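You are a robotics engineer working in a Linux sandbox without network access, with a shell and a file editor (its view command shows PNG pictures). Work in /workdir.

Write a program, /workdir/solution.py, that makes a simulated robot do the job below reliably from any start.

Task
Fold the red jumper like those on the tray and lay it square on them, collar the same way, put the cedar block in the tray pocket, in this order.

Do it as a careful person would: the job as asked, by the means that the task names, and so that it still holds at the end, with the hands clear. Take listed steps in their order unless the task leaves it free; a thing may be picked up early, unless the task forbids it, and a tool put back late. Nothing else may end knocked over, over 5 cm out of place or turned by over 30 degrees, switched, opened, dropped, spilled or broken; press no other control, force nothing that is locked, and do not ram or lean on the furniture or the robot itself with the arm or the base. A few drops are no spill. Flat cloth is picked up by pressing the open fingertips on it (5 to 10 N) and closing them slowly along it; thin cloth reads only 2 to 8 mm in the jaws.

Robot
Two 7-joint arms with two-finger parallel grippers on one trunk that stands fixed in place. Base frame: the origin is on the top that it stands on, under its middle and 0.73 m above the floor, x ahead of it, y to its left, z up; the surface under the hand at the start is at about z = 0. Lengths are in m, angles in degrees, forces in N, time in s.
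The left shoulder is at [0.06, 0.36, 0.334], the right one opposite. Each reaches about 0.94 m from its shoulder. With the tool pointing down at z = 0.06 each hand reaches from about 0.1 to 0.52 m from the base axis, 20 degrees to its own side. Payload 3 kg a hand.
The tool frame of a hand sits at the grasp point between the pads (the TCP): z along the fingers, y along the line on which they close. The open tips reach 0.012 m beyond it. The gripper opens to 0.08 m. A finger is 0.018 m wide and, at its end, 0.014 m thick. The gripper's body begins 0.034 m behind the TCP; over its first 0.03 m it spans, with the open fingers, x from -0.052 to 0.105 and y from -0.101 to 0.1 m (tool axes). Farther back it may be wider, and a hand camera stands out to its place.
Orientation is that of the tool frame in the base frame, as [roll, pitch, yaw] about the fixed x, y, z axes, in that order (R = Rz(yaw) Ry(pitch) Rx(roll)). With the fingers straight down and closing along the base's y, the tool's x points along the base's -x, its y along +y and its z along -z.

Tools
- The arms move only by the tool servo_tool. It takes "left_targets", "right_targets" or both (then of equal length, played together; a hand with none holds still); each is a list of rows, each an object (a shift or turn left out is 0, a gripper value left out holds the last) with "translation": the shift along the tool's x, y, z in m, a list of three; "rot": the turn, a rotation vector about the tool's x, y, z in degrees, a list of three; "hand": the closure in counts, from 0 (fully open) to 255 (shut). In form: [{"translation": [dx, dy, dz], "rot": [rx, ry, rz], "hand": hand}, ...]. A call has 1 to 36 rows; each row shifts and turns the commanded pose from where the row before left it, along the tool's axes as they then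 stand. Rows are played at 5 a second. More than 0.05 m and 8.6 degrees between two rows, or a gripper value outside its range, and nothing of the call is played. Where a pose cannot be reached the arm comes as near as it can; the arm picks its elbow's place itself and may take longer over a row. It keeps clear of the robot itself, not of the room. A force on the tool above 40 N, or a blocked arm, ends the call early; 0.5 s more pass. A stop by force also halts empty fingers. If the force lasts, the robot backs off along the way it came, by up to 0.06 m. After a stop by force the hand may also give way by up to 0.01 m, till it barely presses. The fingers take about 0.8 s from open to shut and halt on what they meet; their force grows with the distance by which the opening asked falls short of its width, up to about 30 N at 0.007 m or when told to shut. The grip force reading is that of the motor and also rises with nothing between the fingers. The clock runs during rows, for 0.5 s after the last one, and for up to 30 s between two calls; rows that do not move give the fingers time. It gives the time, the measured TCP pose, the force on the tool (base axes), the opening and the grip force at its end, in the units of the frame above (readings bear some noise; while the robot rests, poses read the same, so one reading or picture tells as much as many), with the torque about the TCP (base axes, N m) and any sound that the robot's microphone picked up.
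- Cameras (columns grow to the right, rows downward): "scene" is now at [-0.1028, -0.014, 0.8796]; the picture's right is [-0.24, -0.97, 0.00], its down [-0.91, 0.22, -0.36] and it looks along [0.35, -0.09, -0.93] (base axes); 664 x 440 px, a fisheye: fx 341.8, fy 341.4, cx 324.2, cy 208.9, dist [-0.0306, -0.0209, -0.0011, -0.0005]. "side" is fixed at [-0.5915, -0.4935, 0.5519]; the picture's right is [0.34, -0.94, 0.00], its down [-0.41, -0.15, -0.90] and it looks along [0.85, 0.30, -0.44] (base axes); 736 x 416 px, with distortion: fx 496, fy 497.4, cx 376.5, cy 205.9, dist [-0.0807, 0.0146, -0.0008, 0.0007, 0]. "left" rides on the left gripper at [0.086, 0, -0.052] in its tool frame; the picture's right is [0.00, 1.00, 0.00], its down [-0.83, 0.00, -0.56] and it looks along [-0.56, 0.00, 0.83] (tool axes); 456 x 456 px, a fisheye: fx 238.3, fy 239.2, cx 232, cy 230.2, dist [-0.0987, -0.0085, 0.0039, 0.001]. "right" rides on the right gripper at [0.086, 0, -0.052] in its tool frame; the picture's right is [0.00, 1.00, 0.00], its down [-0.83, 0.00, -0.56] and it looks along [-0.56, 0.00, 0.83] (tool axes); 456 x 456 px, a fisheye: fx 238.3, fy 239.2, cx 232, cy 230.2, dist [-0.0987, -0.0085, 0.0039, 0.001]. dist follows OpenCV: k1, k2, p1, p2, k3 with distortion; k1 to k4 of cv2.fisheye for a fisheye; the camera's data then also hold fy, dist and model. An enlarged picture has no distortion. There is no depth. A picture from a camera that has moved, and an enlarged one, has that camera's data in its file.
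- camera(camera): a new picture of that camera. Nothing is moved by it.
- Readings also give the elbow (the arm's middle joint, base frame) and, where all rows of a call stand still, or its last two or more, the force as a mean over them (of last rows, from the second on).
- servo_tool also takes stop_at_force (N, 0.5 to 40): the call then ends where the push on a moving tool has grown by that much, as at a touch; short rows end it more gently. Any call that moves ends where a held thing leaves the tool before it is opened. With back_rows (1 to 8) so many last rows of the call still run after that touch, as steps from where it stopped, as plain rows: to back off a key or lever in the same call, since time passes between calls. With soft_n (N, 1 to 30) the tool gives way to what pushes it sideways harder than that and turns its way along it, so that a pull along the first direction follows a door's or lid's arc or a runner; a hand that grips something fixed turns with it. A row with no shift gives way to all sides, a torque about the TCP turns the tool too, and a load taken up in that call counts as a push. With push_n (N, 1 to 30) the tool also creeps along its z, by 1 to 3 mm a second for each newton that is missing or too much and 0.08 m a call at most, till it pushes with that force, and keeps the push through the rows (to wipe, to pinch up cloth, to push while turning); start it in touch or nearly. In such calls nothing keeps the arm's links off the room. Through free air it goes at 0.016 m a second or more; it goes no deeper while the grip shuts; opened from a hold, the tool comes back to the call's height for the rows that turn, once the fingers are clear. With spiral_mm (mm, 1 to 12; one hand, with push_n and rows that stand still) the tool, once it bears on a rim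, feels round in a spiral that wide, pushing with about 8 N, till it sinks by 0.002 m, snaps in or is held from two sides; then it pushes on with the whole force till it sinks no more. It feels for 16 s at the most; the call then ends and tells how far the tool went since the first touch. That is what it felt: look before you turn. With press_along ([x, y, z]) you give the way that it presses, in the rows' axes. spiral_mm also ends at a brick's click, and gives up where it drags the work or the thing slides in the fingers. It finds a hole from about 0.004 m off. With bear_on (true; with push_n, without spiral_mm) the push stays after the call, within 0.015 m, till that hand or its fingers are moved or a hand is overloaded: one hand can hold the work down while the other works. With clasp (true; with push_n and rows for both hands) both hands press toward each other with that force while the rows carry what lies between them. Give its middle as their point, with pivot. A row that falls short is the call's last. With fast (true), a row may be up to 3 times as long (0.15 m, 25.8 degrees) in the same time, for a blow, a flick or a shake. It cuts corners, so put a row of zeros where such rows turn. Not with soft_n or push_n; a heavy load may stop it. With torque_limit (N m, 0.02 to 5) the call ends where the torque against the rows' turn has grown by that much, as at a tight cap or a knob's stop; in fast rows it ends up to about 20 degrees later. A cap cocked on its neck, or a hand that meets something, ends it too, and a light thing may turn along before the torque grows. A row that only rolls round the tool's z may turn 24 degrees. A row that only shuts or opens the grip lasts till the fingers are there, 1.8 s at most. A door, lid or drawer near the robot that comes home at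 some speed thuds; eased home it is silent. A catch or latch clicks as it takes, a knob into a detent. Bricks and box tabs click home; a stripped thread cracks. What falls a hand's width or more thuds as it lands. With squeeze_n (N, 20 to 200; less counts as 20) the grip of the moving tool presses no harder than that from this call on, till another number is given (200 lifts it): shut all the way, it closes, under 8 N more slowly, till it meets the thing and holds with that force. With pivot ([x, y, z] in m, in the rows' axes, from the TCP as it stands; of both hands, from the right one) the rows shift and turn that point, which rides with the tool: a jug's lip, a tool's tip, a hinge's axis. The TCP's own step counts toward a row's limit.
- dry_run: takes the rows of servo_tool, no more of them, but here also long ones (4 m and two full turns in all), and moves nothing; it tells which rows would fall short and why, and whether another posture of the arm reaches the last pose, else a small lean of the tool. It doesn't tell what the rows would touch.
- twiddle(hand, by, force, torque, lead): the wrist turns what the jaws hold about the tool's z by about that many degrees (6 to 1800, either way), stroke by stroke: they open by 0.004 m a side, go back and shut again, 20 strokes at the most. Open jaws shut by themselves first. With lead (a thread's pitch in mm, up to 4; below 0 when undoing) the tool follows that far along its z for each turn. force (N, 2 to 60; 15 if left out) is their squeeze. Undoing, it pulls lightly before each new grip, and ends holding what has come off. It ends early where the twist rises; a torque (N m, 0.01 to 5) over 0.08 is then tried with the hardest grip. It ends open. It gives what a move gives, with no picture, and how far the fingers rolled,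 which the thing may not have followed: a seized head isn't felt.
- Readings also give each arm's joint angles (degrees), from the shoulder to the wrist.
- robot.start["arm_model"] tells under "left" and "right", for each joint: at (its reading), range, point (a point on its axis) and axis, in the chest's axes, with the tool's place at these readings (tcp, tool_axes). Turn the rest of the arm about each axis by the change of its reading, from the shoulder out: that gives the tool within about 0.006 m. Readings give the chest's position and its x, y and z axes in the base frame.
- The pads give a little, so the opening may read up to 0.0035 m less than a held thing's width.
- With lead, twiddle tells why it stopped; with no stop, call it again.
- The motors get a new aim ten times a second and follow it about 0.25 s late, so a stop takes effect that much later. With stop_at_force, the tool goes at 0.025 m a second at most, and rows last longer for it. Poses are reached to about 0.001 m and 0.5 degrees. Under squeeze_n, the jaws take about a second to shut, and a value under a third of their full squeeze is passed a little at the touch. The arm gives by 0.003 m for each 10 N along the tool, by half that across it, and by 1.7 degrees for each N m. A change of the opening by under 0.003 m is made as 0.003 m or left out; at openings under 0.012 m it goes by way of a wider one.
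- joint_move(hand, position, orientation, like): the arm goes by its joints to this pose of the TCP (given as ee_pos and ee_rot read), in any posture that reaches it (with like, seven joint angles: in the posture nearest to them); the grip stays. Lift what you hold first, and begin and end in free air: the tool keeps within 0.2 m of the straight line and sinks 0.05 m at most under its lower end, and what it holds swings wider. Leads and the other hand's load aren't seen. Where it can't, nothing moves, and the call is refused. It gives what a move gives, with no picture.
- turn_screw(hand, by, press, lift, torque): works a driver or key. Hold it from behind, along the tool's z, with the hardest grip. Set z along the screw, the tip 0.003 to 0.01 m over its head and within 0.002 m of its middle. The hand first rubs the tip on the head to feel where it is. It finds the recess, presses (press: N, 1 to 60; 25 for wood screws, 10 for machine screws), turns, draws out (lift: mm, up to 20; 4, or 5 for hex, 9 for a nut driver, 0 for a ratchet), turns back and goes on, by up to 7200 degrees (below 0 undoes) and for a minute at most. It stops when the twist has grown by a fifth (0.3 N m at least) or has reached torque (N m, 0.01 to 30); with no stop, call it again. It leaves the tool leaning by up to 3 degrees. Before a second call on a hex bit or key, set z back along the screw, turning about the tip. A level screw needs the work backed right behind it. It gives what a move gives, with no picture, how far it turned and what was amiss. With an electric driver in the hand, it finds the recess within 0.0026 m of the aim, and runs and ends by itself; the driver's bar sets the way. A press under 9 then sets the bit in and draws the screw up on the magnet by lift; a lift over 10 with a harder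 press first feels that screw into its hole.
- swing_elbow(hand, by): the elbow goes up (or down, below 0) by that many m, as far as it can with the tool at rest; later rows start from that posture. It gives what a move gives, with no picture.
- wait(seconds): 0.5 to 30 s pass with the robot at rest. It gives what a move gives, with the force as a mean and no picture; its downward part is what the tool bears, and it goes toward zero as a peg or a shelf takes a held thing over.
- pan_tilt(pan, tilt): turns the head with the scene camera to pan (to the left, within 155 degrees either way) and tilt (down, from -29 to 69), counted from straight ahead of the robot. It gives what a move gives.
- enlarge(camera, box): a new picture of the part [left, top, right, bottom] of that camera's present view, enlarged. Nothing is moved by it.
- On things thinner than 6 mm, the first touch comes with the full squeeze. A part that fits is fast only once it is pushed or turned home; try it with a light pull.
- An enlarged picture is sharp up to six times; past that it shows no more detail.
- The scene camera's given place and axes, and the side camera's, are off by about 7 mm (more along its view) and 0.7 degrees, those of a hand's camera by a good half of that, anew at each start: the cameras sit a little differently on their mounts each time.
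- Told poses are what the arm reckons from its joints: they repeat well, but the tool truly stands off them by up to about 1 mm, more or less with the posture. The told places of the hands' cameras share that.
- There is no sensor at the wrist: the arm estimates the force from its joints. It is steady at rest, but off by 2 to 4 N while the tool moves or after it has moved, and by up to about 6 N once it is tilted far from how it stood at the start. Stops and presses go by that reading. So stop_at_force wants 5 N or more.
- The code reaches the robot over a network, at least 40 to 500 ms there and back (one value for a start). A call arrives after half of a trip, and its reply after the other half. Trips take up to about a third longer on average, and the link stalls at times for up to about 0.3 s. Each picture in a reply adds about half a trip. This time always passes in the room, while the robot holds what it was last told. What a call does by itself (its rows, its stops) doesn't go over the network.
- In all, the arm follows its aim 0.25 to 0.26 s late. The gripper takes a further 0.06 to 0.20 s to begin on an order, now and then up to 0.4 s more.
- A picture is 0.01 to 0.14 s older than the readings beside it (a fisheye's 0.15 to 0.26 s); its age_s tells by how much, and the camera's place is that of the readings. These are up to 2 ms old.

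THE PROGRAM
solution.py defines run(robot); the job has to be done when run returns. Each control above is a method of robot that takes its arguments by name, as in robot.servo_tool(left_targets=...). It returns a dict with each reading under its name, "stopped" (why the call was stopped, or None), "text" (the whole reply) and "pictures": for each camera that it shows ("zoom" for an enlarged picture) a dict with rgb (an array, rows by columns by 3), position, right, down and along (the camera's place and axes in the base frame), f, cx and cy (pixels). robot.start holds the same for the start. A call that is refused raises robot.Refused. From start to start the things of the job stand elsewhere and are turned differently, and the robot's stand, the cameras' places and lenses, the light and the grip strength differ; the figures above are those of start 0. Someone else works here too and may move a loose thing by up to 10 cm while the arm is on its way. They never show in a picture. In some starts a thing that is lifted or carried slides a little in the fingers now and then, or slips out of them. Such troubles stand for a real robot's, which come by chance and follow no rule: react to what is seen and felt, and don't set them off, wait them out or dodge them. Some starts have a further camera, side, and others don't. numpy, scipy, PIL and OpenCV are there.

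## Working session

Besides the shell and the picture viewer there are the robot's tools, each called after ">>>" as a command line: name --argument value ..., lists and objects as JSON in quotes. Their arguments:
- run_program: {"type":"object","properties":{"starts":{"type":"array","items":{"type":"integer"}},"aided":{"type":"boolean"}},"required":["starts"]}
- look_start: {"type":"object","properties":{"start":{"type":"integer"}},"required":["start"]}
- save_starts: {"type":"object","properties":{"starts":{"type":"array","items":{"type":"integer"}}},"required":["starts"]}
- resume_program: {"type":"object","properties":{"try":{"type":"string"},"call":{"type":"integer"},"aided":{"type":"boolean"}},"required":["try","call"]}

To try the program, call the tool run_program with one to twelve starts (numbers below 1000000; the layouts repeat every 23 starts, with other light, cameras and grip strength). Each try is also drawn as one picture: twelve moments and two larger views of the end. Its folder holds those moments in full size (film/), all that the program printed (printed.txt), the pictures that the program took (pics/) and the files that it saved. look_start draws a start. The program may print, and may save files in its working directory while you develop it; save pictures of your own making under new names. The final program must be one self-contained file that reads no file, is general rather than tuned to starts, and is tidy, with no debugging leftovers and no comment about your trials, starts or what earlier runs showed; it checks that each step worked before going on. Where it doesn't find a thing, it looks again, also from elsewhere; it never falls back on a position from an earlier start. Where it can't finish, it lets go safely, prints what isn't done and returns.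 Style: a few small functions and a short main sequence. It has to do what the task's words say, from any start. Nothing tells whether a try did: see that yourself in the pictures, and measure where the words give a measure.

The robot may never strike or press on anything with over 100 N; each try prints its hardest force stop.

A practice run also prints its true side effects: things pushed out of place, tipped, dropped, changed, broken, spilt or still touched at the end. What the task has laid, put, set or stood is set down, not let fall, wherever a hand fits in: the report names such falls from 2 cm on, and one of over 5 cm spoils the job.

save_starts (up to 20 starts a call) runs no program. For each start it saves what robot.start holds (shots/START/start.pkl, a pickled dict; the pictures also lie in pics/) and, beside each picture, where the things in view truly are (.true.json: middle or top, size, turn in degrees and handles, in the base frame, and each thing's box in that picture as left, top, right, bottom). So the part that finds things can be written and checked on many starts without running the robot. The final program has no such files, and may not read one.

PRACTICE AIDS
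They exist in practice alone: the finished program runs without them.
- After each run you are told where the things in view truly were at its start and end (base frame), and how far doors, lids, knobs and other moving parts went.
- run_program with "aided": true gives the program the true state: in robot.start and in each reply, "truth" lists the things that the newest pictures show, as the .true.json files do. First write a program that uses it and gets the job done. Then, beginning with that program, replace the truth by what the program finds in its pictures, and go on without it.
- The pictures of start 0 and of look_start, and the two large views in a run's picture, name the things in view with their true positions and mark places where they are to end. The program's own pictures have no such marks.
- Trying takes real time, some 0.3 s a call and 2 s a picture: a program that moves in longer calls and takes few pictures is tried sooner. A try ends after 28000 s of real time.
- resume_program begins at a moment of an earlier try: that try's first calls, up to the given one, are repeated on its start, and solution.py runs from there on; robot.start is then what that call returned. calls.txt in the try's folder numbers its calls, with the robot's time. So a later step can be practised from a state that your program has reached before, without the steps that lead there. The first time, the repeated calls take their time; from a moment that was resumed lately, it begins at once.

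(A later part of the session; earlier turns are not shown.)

```bash
cd /workdir; cat fin/c_job.py; cat fin/make.py
```

```text
def pinch(b, spots, width, floor=0.0, rows=6):
    """Press the open fingertips on the cloth and close them along it."""
    for hand, p in spots.items():
        b.go(hand, p + 0.09 * UP)
    if DRY:  #dbg
        b.move({h: [p + UP * (0.07 if p[1] > 0.45 and p[0] < 0.42 else 0.01)] for h, p in spots.items()}, opening=width)  #dbg
        return b.fingers(list(spots), 0)  #dbg
    for again in (0, 1):
        b.move({h: [p] for h, p in spots.items()}, opening=width)
        b.play({h: [{"translation": [0, 0, 0]}] * (rows + 3 * again) for h in spots}, push_n=7)
        bare = {h: b.at(h)[2] < floor + 0.0138 - 0.0008 * again for h in spots}
        closing = [{"hand": counts(width * part)} for part in (0.6, 0.3, 0)]
        if not b.play({h: [{"translation": [0, 0, -0.003 * bare[h]]}] + closing for h in spots}):
            b.fingers(list(spots), 0)
        spots = {h: p for h, p in spots.items() if not b.has_cloth(h)}
        if not spots:
            return
        log('MISSED', list(spots))  #dbg
        b.move({h: [p + 0.03 * UP] for h, p in spots.items()}, opening=width)
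    raise Trouble("the fingers didn't catch the cloth")


def pair(b, middle, z, half, side, liked=(0, 0), yaws=None):
    """Poses of both hands at either side of a place, with one lean that is in reach of both."""
    leans = np.mgrid[-55:56:2.5, -40:41:2.5].reshape(2, -1).T
    if DRY: z = max(z, 0.09)  #dbg
    yaws = yaws or {h: heading(side) - 180 * (h == NEAR) for h in HANDS}
    poses = {h: pose(middle + SIDE[h] * half * side, z, yaws[h], -10 * SIDE[h] * side) for h in HANDS}
    cost = np.linalg.norm(leans - liked, axis=1) + 1e4 * sum(b.strain(h, p, leans + p[4:]) for h, p in poses.items())
    return {h: p + np.r_[0, 0, 0, 0, leans[np.argmin(cost)]] for h, p in poses.items()}


def hanging_place(table):
    return np.array([min(0.44, table.edge - 0.06), np.clip(table.rim + 0.18, 0.2, 0.33)])


def take_end(b, near, way=None):
    """Pinch an end of the jumper with the near hand, and tell by how much the hand is turned from the sleeve's way."""
    def find(pic):
        cloth = Cloth(pic, 0.005)
        return cloth.cuff(way or (0, 1)) if way or np.ptp(cloth.points[:, 1]) > 0.45 else cloth.tip()
    b.tag = 'heap'  #dbg
    (first, _), (xy, inward) = [search(b, NEAR, near, find, 0.45, yaw) for yaw in (-90, 90)]
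    log('end', first, xy, inward, b.truth()['own_corners'][:2, :2].ravel() if b.truth() else '')  #dbg
    if np.linalg.norm(first - xy) < 0.03:
        xy = (first + xy) / 2
    floor = PILE_TOP * (b.ground(xy) == PILE_TOP)
    pinch(b, {NEAR: b.stance(NEAR, xy, floor + 0.019, inward)}, 0.045, floor)
    return b.aim[NEAR][3] - inward


def trail(b, table, yaw):
    """Hang the jumper up and lower it sideways, so that its lowest end trails on the table; tells where that end is."""
    (x, y), here = hanging_place(table), b.aim[NEAR]
    first = np.clip(here[3], -130, 140)
    b.go(FAR, HOME[FAR])
    b.move({NEAR: [pose(0.8 * here[:2] + 0.2 * np.array([x, 0.52]), max(here[2], 0.25), first),
                   pose((x + 0.04, 0.52), 0.62, (yaw + first) / 2), pose((x, y - 0.02), HANG_HEIGHT, yaw)]}, rest=3)
    b.shot('hangscene', [x, y, 0.35], 0.3)  #dbg
    if b.truth(): log('hang yaw', yaw, 'neck off', wrap(heading(b.truth()['neck'][:2] - b.at(NEAR)[:2]) - (-10 if table.ahead > 0 else 190)), 'length', HANG_HEIGHT - b.truth()['own_corners'][:2, 2].min(), 'held', b.truth()['own_corners'][:2, 2].argmax())  #dbg
    b.move({NEAR: [pose((x + 0.02, y + 0.41), 0.42, yaw)]}, speed=0.2)
    b.go(FAR, view((x - 0.02, y - 0.08), 0.3, 90, 5))
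    b.tag = 'trail'  #dbg
    if DRY: return np.array([x, y - 0.03]), 90  #dbg
    expect(b.has_cloth(NEAR), "the jumper slipped out")
    return Cloth(b.snap(FAR), 0.008).cuff((0, -1))


def take_both_cuffs(b, table, yaw):
    """If the jumper hangs short, the near hand takes its lowest end instead; twice, so that its front stays outward."""
    x, y = hanging_place(table)
    for swaps in range(5):
        xy, inward = trail(b, table, yaw)
        log('cuff', xy, 'beyond', xy[1] - y, inward)  #dbg
        if xy[1] < y + 0.1 and swaps % 2 == 0:
            return pinch(b, {FAR: b.stance(FAR, xy, 0.019, inward, [0])}, 0.05)
        b.move({NEAR: [pose((x - 0.15, y + 0.42), 0.06, yaw)]})
        b.let_go([NEAR])
        take_end(b, xy, (0, -1))
    raise Trouble("no cuff was found")


def spread(b, table):
    """Stretch the jumper between its cuffs and lay it down doubled; the near hand keeps its hold."""
    (x, y), yaw = hanging_place(table), b.aim[NEAR][3]
    middle = max(table.rim + 0.2, 0.38 if table.ahead > 0 else 0.2)
    first, last = (0.24, table.edge - 0.08) if table.ahead > 0 else (table.edge + 0.08, table.edge - 0.24)

    def both(part, z, half, lean=0):
        xy = {h: np.array([first + part * (last - first), middle + SIDE[h] * half]) for h in HANDS}
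        if DRY: z = max(z, 0.09)  #dbg
        return {h: pose(xy[h], max(z, table.ground(xy[h]) + 0.04), yaw if h == NEAR else 90, (lean, 10 * (h == FAR))) for h in HANDS}
    b.move({NEAR: [pose((x, y + 0.41), 0.42, yaw), pose((x - 0.02, middle + 0.31), 0.4, yaw)],
            FAR: [pose((x, y - 0.1), 0.25, 90, (0, 15)), pose((x - 0.02, middle - 0.31), 0.4, 90, (0, 20))]})
    b.together(both(0, 0.34, 0.315))
    b.tr()  #dbg
    b.feel(both(0, 0.34, 0.385), 0.015)
    half = (b.at(NEAR)[1] - b.at(FAR)[1]) / 2 - 0.006
    log('taut', half); b.tr(); b.shot('T', [first, middle, 0.22])  #dbg
    if DRY: half = 0.35  #dbg
    else:  #dbg
      \expect(all(map(b.has_cloth, HANDS)), "a cuff slipped out")
    lean = 30 * (table.ahead > 0)
    b.together(both(0.07, 0.25, half), both(0.7, 0.105, half, 0.6 * lean), both(1, 0.045, half, lean), speed=0.15)
    b.tr()  #dbg
    down, pile = both(0.87, 0.025, half - 0.008), table.pile()
    if table.on_pile(down[FAR][:2], 0.05):
        down[FAR][:3] = (*pile.at(*np.clip(pile.of(down[FAR][:2]), -0.045, 0.045)), PILE_TOP + 0.04)
    b.together({h: p - 0.015 * UP for h, p in down.items()}, speed=0.12)
    b.let_go([FAR], 0.035)
    return Frame((last - 0.04 * table.ahead, middle), (-table.ahead, 0))


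def lay_out(b, table):
    """Get the jumper to lie flat and doubled, sleeves out, with its lower half on top."""
    yaw = (95 if table.ahead > 0 else -103) + take_end(b, (0.25, 0.6))
    if WRONG: yaw += 180  #dbg
    for turn in (0, 180, 40, 220, -40, 140):
        try:
            take_both_cuffs(b, table, np.clip(wrap(yaw + turn + 19) - 19, -130, 92))
            f = spread(b, table)
            b.go(FAR, view(f.at(-0.13, 0.09), 0.34, 90, 0))
            b.tag = 'Tlay'  #dbg
            if DRY: b.let_go([NEAR], 0.035); return f, 0.2, 0.25  #dbg
            cloth = Cloth(b.snap(FAR))
            f, lengths, hem = cloth.body(f)
            creases = cloth.creases(f, 0.1, lengths.min() - 0.04)
            log('Tlay', f.origin, 'turn', f.turn, 'lengths', lengths, 'hem', hem, 'creases', float(creases), 'neck', f.of(b.truth()['neck'][:2]) if b.truth() else ''); b.shot('Tzoom', [*f.at(0, 0.1), 0], 0.17, FAR)  #dbg
            expect(lengths.min() > 0.175 and np.ptp(lengths) < 0.012 and 0.235 < hem < 0.285, "the jumper didn't lie flat")
            if b.truth(): expect(b.truth()['neck'][2] < 0.0028, 'neck on top (truth)')  #dbg
            b.let_go([NEAR], 0.035)
            return f, lengths.mean(), hem
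        except Trouble as trouble:
            log('TROUBLE', traceback.format_exc()[-300:])  #dbg
            if not b.has_cloth(NEAR):
                raise
            print(f"Hanging the jumper up again: {trouble}")
            if b.width(FAR) < 0.02:
                b.let_go([FAR])
    raise Trouble("the jumper wouldn't lie flat")


def level_hem(b, f, length, hem):
    """Lift the hem and lay it just short of the collar, so that the body is folded in half."""
    half = hem / 2 - 0.017
    spots = {NEAR: b.stance(NEAR, f.at(half, length - 0.012), 0.019, f.turn - 90, (0, 180)),
             FAR: b.stance(FAR, f.at(-half, length - 0.012), 0.019, f.turn + 90, [0])}
    spots[FAR][4:] = 12 * toward(spots[FAR][3])
    b.go(FAR, spots[FAR] + 0.09 * UP)
    pinch(b, spots, 0.044)

    def both(v, z):
        return pair(b, b.inside(f.at(0, v)), z, half + 0.002, f.side, yaws={h: spots[h][3] for h in HANDS})
    b.together(both(0.11, 0.14), both(0.03, 0.19), both(-0.02, 0.205), both(-0.06, 0.145), speed=0.13)
    b.tr(); b.shot('open', [*f.at(0, 0.07), 0], 0.22)  #dbg
    b.together(both(0.025, 0.125), both(0.085, 0.07), both(0.108, 0.026), speed=0.13)
    b.let_go(HANDS)
    b.tag = 'hem'  #dbg
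    if DRY: search(b, NEAR, f.at(0, 0.06), Cloth); return Frame(f.at(0, -0.03), f.along), 0.17, None  #dbg
    cloth = search(b, NEAR, f.at(0, 0.06), Cloth)
    f, lengths, hem = cloth.body(f)
    log('hem', f.origin, 'turn', f.turn, 'lengths', lengths, 'hem', hem, 'creases', float(cloth.creases(f, 0.09, 0.12)), 'neck', f.of(b.truth()['neck'][:2]) if b.truth() else '', 'caps', f.of(b.truth()['own_corners'][2:, :2]).ravel() if b.truth() else '')  #dbg
    expect(0.14 < lengths.mean() < 0.195 and np.ptp(lengths) < 0.02, "the body isn't folded in half")
    return f, lengths.mean(), cloth


def fold_sleeve(b, table, f, cloth, s):
    """Draw a sleeve across the body, which turns that side in with it, and leave its cuff beside the collar."""
    if DRY: xy, inward, floor = (table.pile().at(0.03, 0.04), 90, PILE_TOP) if s < 0 and table.ahead < 0 else (f.at(s * 0.33, 0.03), -90 * s, 0)  #dbg
    else:  #dbg
      \(xy, inward), floor = Cloth(cloth.pic, PILE_TOP + 0.008).cuff(s * f.side), PILE_TOP
      \if not table.on_pile(xy, 0.015):
      \    (xy, inward), floor = Cloth(cloth.pic, 0.008).cuff(s * f.side), 0.0
    hand = FAR if s < 0 and table.ahead < 0 else NEAR
    log('cuff', hand, xy, f.of(xy), inward, floor)  #dbg
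    b.go(other(hand), HOME[other(hand)])
    liked = inward + wrap((90 if s < 0 else -90 * table.ahead) - inward + 90) // 180 * 180
    pinch(b, {hand: b.stance(hand, xy, floor + 0.019, wrap(liked), [0])}, 0.05, floor)
    if b.truth(): b.tr()  #dbg
    yaw = b.aim[hand][3]
    turn = np.clip(yaw + 120 * s * table.ahead, *((-180, 85) if hand == NEAR else (-40, 250))) - yaw

    def at(u, v, z, part):
        xy = b.inside(f.at(s * u, v))
        cramped = (xy[1] > 0.1 and xy[0] < 0.3) * min(1, z / 0.15 + 0.7 * (v < 0))
        if DRY: z = max(z, 0.09)  #dbg
        p = b.eased(hand, pose(xy, z, yaw + part * turn, (cramped * (-35 if hand == FAR else -50), 0)))
        p[:3] -= 0.012 * rotation(p)[:, 2]
        return p
    b.move({hand: [at(0.26, -0.015, 0.13, 0.25), at(0.1, -0.025, 0.205, 0.55), at(-0.065, -0.03, 0.18, 0.7)]}, speed=0.15)
    b.tr(); b.shot('peel', [*f.at(0, 0.07), 0], 0.22)  #dbg
    b.move({hand: [at(-0.095, 0.03, 0.11, 0.8), at(-0.08, 0.1, 0.06, 1), at(-0.06, 0.135, 0.022, 1)]}, speed=0.12)
    b.tr()  #dbg
    if not DRY:  #dbg
      \expect(b.has_cloth(hand), "a cuff slipped out")
    b.let_go([hand])


def lay_on_pile(b, table, f, length):
    """Take the bundle by its collar end with both hands and turn it over onto the pile."""
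    b.tag = 'two'  #dbg
    cloth = search(b, NEAR, f.at(0, 0.09), lambda pic: Cloth(pic, 0.012))
    if DRY: sides, top = np.array([-0.09, 0.09]), 0.175  #dbg
    else:  #dbg
      \u, v = f.of(cloth.points).T
      \sides = span(u[(v > 0.07) & (v < 0.12)])
      \top = min(np.mean([span(v[np.abs(u - at) < 0.015])[1] for at in (-0.06, 0.06)]), length + 0.008)
      \log('package', top, sides, np.ptp(sides), 'ends', span(u[v < 0.04]), span(u[v > 0.12]), 'v', span(v))  #dbg
    half, bite = 0.07, 0.07
    bite = (0.07, 0.055)[K % 2]  #dbg
    free = top + 0.003 - bite
    spots = {h: b.stance(h, f.at(sides.mean() + SIDE[h] * half, free + bite / 2), 0.028, f.turn - 90 * SIDE[h], [0]) for h in HANDS}
    for h in HANDS:
        spots[h][4:] += -10 * SIDE[h] * f.side - 8 * f.along
    pinch(b, spots, bite, rows=10)
    b.together(*[pair(b, f.at(sides.mean(), free + v), z, half, f.side) for v, z in ((0.005, 0.1), (-0.035, 0.2), (-0.015, 0.27))], speed=0.13)
    b.tr(); b.shot('carry', camera='side')  #dbg
    pile = table.pile()

    def at(v, z, lean):
        xy = pile.at(0, v)
        return pair(b, xy, PILE_TOP + z, half, pile.side, -pile.along * max(lean, min((0.22 - xy[0]) * 400, 45)))
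    end = free - top / 2 + 0.003
    b.together(at(0.04 * table.ahead - 0.04, 0.21, 15), at(-0.095, free + 0.04, 25), speed=0.15, rest=2)
    b.tr(); b.shot('over', camera='side'); b.shot('overscene', [*pile.origin, 0.1], 0.17)  #dbg
    b.together(at(-0.095, free + 0.008, 25), at(-0.06, free, 25), at(end - 0.025, 0.072, 25), at(end, 0.043, 25), speed=0.1)
    b.tr(); b.shot('down', camera='side')  #dbg
    b.fingers(HANDS, 0.035)
    b.shot('opened', camera='side')  #dbg
    b.together(at(end + 0.01, 0.052, 20), at(end + 0.07, 0.05, 10), at(end + 0.08, 0.14, 10), speed=0.1)
    b.move({h: [pose((0.36, pile.origin[1] + 0.2 * SIDE[h]), 0.26, -70 * SIDE[h])] for h in HANDS})


def check_pile(b, table):
    """See that the jumper has the pile's size and lies square on it."""
    b.tag = 'final'  #dbg
    table.tray, cloth = search(b, FAR, (max(table.pile().origin[0], 0.25), table.pile().origin[1]), lambda pic: (find_tray(pic), Cloth(pic, PILE_TOP + 0.012)))
    edges = np.array([span(c) for c in table.pile().of(cloth.points).T])
    off = edges - np.outer(table.size / 2, (-1, 1))
    fill = len(cloth.points) * CELL ** 2 / np.ptp(edges, axis=1).prod()
    log('FINAL size', np.ptp(edges, axis=1), 'pile', table.size, 'off', off.ravel(), 'fill', fill, 'truth', table.pile().of(b.truth()['corners'][:, :2]).ravel() if b.truth() else ''); b.shot('finalzoom', [*table.pile().origin, 0.07], 0.14, FAR); b.shot('end', camera='side')  #dbg


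def put_jumper(b, table):
    f, length, hem = lay_out(b, table)
    f, length, cloth = level_hem(b, f, length, hem)
    for s in (-1, 1):
        fold_sleeve(b, table, f, cloth, s)
    lay_on_pile(b, table, f, length)
    check_pile(b, table)


def first_in_reach(b, hand, poses, above):
    """The first of the poses that the hand can come down to from this far above, and leave again."""
    for p in poses:
        if b.clear(hand, p, p[None, 4:], -0.008)[0] and b.reaches(hand, [p + above * UP, p, p + above * UP, b.aim[hand]]):
            log('chosen', hand, p)  #dbg
            return p
    raise Trouble(f"the {b.name[hand]} hand can't get there with the block")


def take_block(b, hand, xy, angle, skews, leans):
    """Grip the block, by its sides (skew 0) or its ends (90), and lift it; tells how the hand leans to keep it level."""
    b.go(other(hand), HOME[other(hand)])
    entry = b.eased(hand, pose((max(xy[0], 0.27), xy[1]), 0.2, heading(b.outward(hand, (0.4, xy[1])))))
    b.go(hand, entry)
    grips = [(2 * min(abs(skew), abs(skew - 90) + 12) + lean + 2 * abs(tip) + 0.1 * abs(angle + skew + flip - entry[3]), angle + skew + flip, lean, tip)
             for skew in skews for flip in (-360, -180, 0, 180) for lean in leans for tip in (0, 10, -10)[:len(leans)]]
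    p = first_in_reach(b, hand, [pose(xy, BLOCK_GRIP, yaw, tip * toward(yaw + 90) - lean * toward(yaw))
                                 for _, yaw, lean, tip in sorted(grips) if abs(yaw - entry[3]) < 115], 0.06)
    b.move({hand: [p + 0.06 * UP]}, opening=0.08)
    b.tag = 'block'  #dbg
    xy, _ = find_block(b.snap(hand))
    if b.truth('cedar block'): log('block true', b.truth('cedar block')['centre'], b.truth('cedar block')['yaw'])  #dbg
    expect(np.linalg.norm(xy - p[:2]) < 0.02, "the block isn't where it was")
    for aside in (0, 0.005, -0.005):
        p[:2] = xy + aside * toward(p[3] + 90)
        b.move({hand: [p + 0.025 * UP]})
        if b.feel({hand: p}) or b.at(hand)[2] < p[2] + 0.004:
            b.fingers([hand], 0)
            expect(np.abs(b.width(hand) - BLOCK).min() < 0.005, "the fingers missed the block")
            b.move({hand: [p + 0.06 * UP, entry]}, speed=0.18)
            return -p[4:] @ toward(p[3])
        b.move({hand: [b.aim[hand] + 0.015 * UP]})
    raise Trouble("the fingers landed on the block")


def set_block(b, hand, places):
    """Carry the block to the first of the poses that is in reach, lower it till it stands, and let go."""
    p = first_in_reach(b, hand, places, 0.14)
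    b.move({hand: [p + 0.14 * UP, p + 0.035 * UP]}, speed=0.18)
    expect(b.width(hand) > 0.015, "the block slipped out")
    b.feel({hand: p - 0.002 * UP})
    expect(b.at(hand)[2] < p[2] + 0.008, "the block didn't come down all the way")
    b.let_go([hand], min(b.width(hand) + 0.025, 0.08), 0.14)


def park_block(b, table, near):
    """Move the block out of the jumper's way, to where it is easy to take by its ends."""
    b.tag = 'blockview'  #dbg
    xy, angle = search(b, FAR, near, find_block)
    hand = NEAR if xy[1] > min(0, 0.15 - 1.3 * xy[0]) else FAR
    lean = take_block(b, hand, xy, angle, (0, 15, -15, 30, -30, 40, -40, 90), range(0, 45, 5))
    yaws = b.aim[hand][3] + np.array([0, 30, -30, 60, -60, 90, -90, 120])
    set_block(b, hand, [pose(table.park, BLOCK_GRIP, yaw, -lean * toward(yaw)) for yaw in yaws])


def pocket_block(b, table):
    """Take the block by its ends and set it down in the tray's pocket."""
    b.tag = 'blockview'  #dbg
    take_block(b, NEAR, *search(b, FAR, table.park, find_block), [90], [0])
    yaw = wrap(heading(table.tray.along) + 90) - 90
    set_block(b, NEAR, [pose(table.tray.at(u, 0), BLOCK_GRIP + POCKET_FLOOR, yaw + turn) for turn in (0, 12, -12) for u in (0, -0.04, 0.04)])


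def face_jumper(b):
    """Turn to the side that the jumper lies on; the side that the hands start on is searched first."""
    side = 1 if b.at(NEAR)[1] + b.at(FAR)[1] > 0 else -1
    b.tag = 'side'  #dbg
    try:
        b.face(side)
        search(b, NEAR, (0.3, 0.6), Cloth)
    except Trouble:
        b.face(-side)
        search(b, NEAR, (0.3, 0.6), Cloth)


def attempt(b, times, step, *arguments):
    for left in reversed(range(times)):
        try:
            return step(b, *arguments)
        except Trouble as trouble:
            log('TROUBLE', traceback.format_exc()[-400:])  #dbg
            b.put_down()
            if not left:
                raise


def run(robot):
    b = Arms(robot)
    try:
        face_jumper(b)
        b.call("pan_tilt", pan=0, tilt=60)
        b.tag = 'tray'  #dbg
        table = search(b, FAR, (0.27, 0), Table)
        log('table', table.edge, 'rim', table.rim, 'pile', table.pile().origin, table.pile().along, table.size)  #dbg
        b.wall, b.ground = table.edge + 0.008 if table.edge > 0.55 else np.inf, table.ground
        b.folded = 0.21
        attempt(b, 3, park_block, table, (0.27, 0.05))
        b.folded = FOLDED
        b.call('pan_tilt', pan=b.mirror[1] * 35, tilt=60); b.shot('scene')  #dbg
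        if JUMPER:  #dbg
          \attempt(b, 1, put_jumper, table)
        table.top = PILE_TOP + 0.04
        if not BLOCKS: return  #dbg
        b.call('pan_tilt', pan=0, tilt=60)  #dbg
        attempt(b, 2, pocket_block, table)
        b.tag = 'pocket'; search(b, FAR, (0.27, 0), find_tray)  #dbg
    except Trouble as trouble:
        log('GAVE UP', traceback.format_exc()[-600:]); b.shot('end', camera='side'); b.shot('end')  #dbg
        print(f"Not done: {trouble}")
# make.py [final] [NAME=VALUE ...]: lines ending in #dbg are dropped for the final; a line whose indent ends in "  \" belongs to a #dbg branch above it
import sys,re
src=''.join(open(f'/workdir/fin/{n}.py').read() for n in ('a_arms','b_see','c_job'))
final='final' in sys.argv
out=[]
for l in src.split('\n'):
    m=re.match(r'^( *)  \\(.*)$',l)
    if l.rstrip().endswith('#dbg') and final: continue
    if m: l=m.group(1)+('' if final else '    ')+m.group(2)
    out.append(l)
src='\n'.join(out)
if not final:
    flags=dict(SURVEY='False',DRY='False',WRONG='False',JUMPER='True',BLOCKS='True'); flags.update(a.split('=',1) for a in sys.argv[1:] if '=' in a)
    src=src.replace("K = START // 23  #dbg","K = START // 23  #dbg\n"+'\n'.join(f'{k} = {v}' for k,v in flags.items()))
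compile(src,'solution.py','exec')
open('/workdir/tmp/prog.py' if 'tmp' in sys.argv else '/workdir/solution.py','w').write(src)
print(len(out),'lines')
```

```bash
cd /workdir; cat dev/tb.py; cat dev/lg.py; cat dev/chk.sh; cat dev/raw.py; cat dev/ov.py; ls runs | tail -40
```

```text
import os,sys,glob,pickle
os.chdir('/workdir/tmp'); exec(open('/workdir/tmp/prog.py').read())
last=[]
log=lambda *a:last.append(a[1])
rows=[]
for f in sorted(sum([glob.glob(f'/workdir/runs/{r}_*/*.pkl') for r in sys.argv[1].split(',')],[])):
    if os.path.basename(f)[4:-4] not in sys.argv[2].split(','): continue
    pic=pickle.load(open(f,'rb')); t=(pic.get('all') or {}).get('cedar block')
    if not t: continue
    s=Sight(pic,0.02); d=np.abs((GRID-t['centre'][:2])@np.array([toward(t['yaw']),toward(t['yaw']+90)]).T)
    m=(d<(0.025,0.008)).all(-1)
    try: xy,a=find_block(pic); e=np.round((xy-t['centre'][:2])*1000),round(wrap(2*(a-t['yaw']))/2), last[-1][:,0].round(3)
    except Trouble: e='MISS'
    print(f[14:],'warm',np.percentile(s.warm[m],[10,90]).round(2),'yel',np.percentile(s.yellow[m],[10,90]).round(2),'light',np.percentile(s.light[m],[10,90]).round(2),e)
import sys,re,glob
# lg.py RUN start [from] [to]: compact log
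f=glob.glob(f'/workdir/runs/{sys.argv[1]}_start{sys.argv[2]}/log.txt')[0]
lo,hi=(int(v) for v in (sys.argv[3:]+['0','9999'][len(sys.argv[3:]):]))
out=[];n=0;dry=0
for l in open(f):
    l=l.rstrip()
    m=re.match(r'\[(\d+)\] (\w+)',l)
    if m: n=int(m.group(1))
    if not lo<=n<=hi or not l or l.startswith('    T ') or l.strip().startswith(('File','~','^','raise','expect','return','Traceback')): continue
    if m and m.group(2)=='dry_run':
        dry+=1
        if dry<=2 or 'every row' in l: out.append(f'[{n}] dry#{dry} '+re.sub(r'.*would fall short: |.*None  ','',l).replace(' (1 is at the shoulder)','')[:150])
        continue
    if m: dry=0; l=re.sub(r' real \d+ sim',' ',l).replace('servo_tool','').replace(' (1 is at the shoulder)','')[:170]; out.append(l); continue
    if re.match(r'    (near|far)',l): 
        l=re.sub(r' F \[.*?\]| elb .*?\]','',l).replace(', ',' '); l=re.sub(' +',' ',l); out[-1]+=l
    else: out.append(l[:200])
print('\n'.join(out))
# chk.sh RUN : troubles in the logs
for d in $(ls -d /workdir/runs/$1_* | sort -t t -k3 -n); do echo "## $(basename $d) calls $(grep -c '^\[' $d/log.txt)"; grep -E "REFUSED|SHORT|reach|leant|stopped|MISSED|Trouble|Error|thud|slip|left the" $d/log.txt | cut -c1-${2:-230} | head -${3:-8}; done
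exec(open('/workdir/dev/lib.py').read())
# raw.py RUN tag size cols [starts]  : raw pictures, cropped round the red cloth, each scaled to size px
run,tags=sys.argv[1],sys.argv[2].split(','); S=int(sys.argv[3]); cols=int(sys.argv[4])
only=[int(v) for v in sys.argv[5].split(',')] if len(sys.argv)>5 else None
ims=[]
def num(d): return int(d.split('start')[-1].split('_')[0])
for d in sorted(sum([glob.glob(f'/workdir/runs/{r}_*') for r in run.split(',')],[]),key=lambda d:(num(d)%23 in (2,3,6,8,12,15,17,19),num(d),d)):
    if only and num(d) not in only: continue
    for f in sorted(glob.glob(f'{d}/*.pkl')):
        if os.path.basename(f)[4:-4] not in tags: continue
        im=L(f)['rgb']
        a,b=chroma(im); m=largest((a>0.7)&(b<0.22)); ys,xs=np.nonzero(m)
        if len(ys) and not os.environ.get('FULL'):
            H=min(int(max(np.ptp(ys),np.ptp(xs),100)*float(os.environ.get('M',0.7))),min(im.shape[:2])//2)
            cy,cx=int(np.clip((ys.min()+ys.max())/2,H,im.shape[0]-H)),int(np.clip((xs.min()+xs.max())/2,H,im.shape[1]-H)); im=im[cy-H:cy+H,cx-H:cx+H]
        sc=S/max(im.shape[:2])
        im=cv2.resize(im,None,fx=sc,fy=sc,interpolation=cv2.INTER_CUBIC if sc>1 else cv2.INTER_AREA)
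        cv2.putText(im,f'{os.path.basename(d)[:3]*("," in run)} {num(d)} {os.path.basename(f)[:-4]}',(5,16),0,0.5,(0,255,0),2); ims.append(im)
tile(ims,cols); print(len(ims))
exec(open('/workdir/dev/lib.py').read())
# usage: ov.py RUN tag[,tag] [res] [cols] [starts]
run,tags=sys.argv[1],sys.argv[2].split(',')
res=float(sys.argv[3]) if len(sys.argv)>3 else 0.002
cols=int(sys.argv[4]) if len(sys.argv)>4 else 4
only=[int(v) for v in sys.argv[5].split(',')] if len(sys.argv)>5 else None
ims=[]
for d in sorted(glob.glob(f'/workdir/runs/{run}_*'),key=lambda d:(int(d.split('start')[-1].split('_')[0])%23 in (2,3,6,8,12,15,17,19),int(d.split('start')[-1].split('_')[0]))):
    s=int(d.split('start')[-1].split('_')[0]); B=s%23 in (2,3,6,8,12,15,17,19)
    if only and s not in only: continue
    for tag in tags:
        for f in sorted(glob.glob(f'{d}/*_{tag}.pkl')):
            box=(0.08,0.64,0.0,0.84)
            if os.environ.get('BOX'):
                x0,x1,y0,y1=eval(os.environ['BOX']); box=(x0,x1,y0,y1)
            ims.append(draw(L(f),box,res,label=f'{s} {os.path.basename(f)[:-4]}'))
tile(ims,cols); print(len(ims))
020_start8
021_start0
021_start13
021_start21
022_start0
022_start1
022_start10
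022_start13
022_start2
022_start21
022_start26
022_start4
022_start5
022_start7
022_start8
022_start9
023_start0
023_start1
023_start10
023_start13
023_start14
023_start16
023_start18
023_start20
023_start21
023_start4
023_start5
023_start9
024_start0
024_start1
024_start12
024_start13
024_start14
024_start18
024_start19
024_start21
024_start26
024_start5
024_start8
024_start9
```

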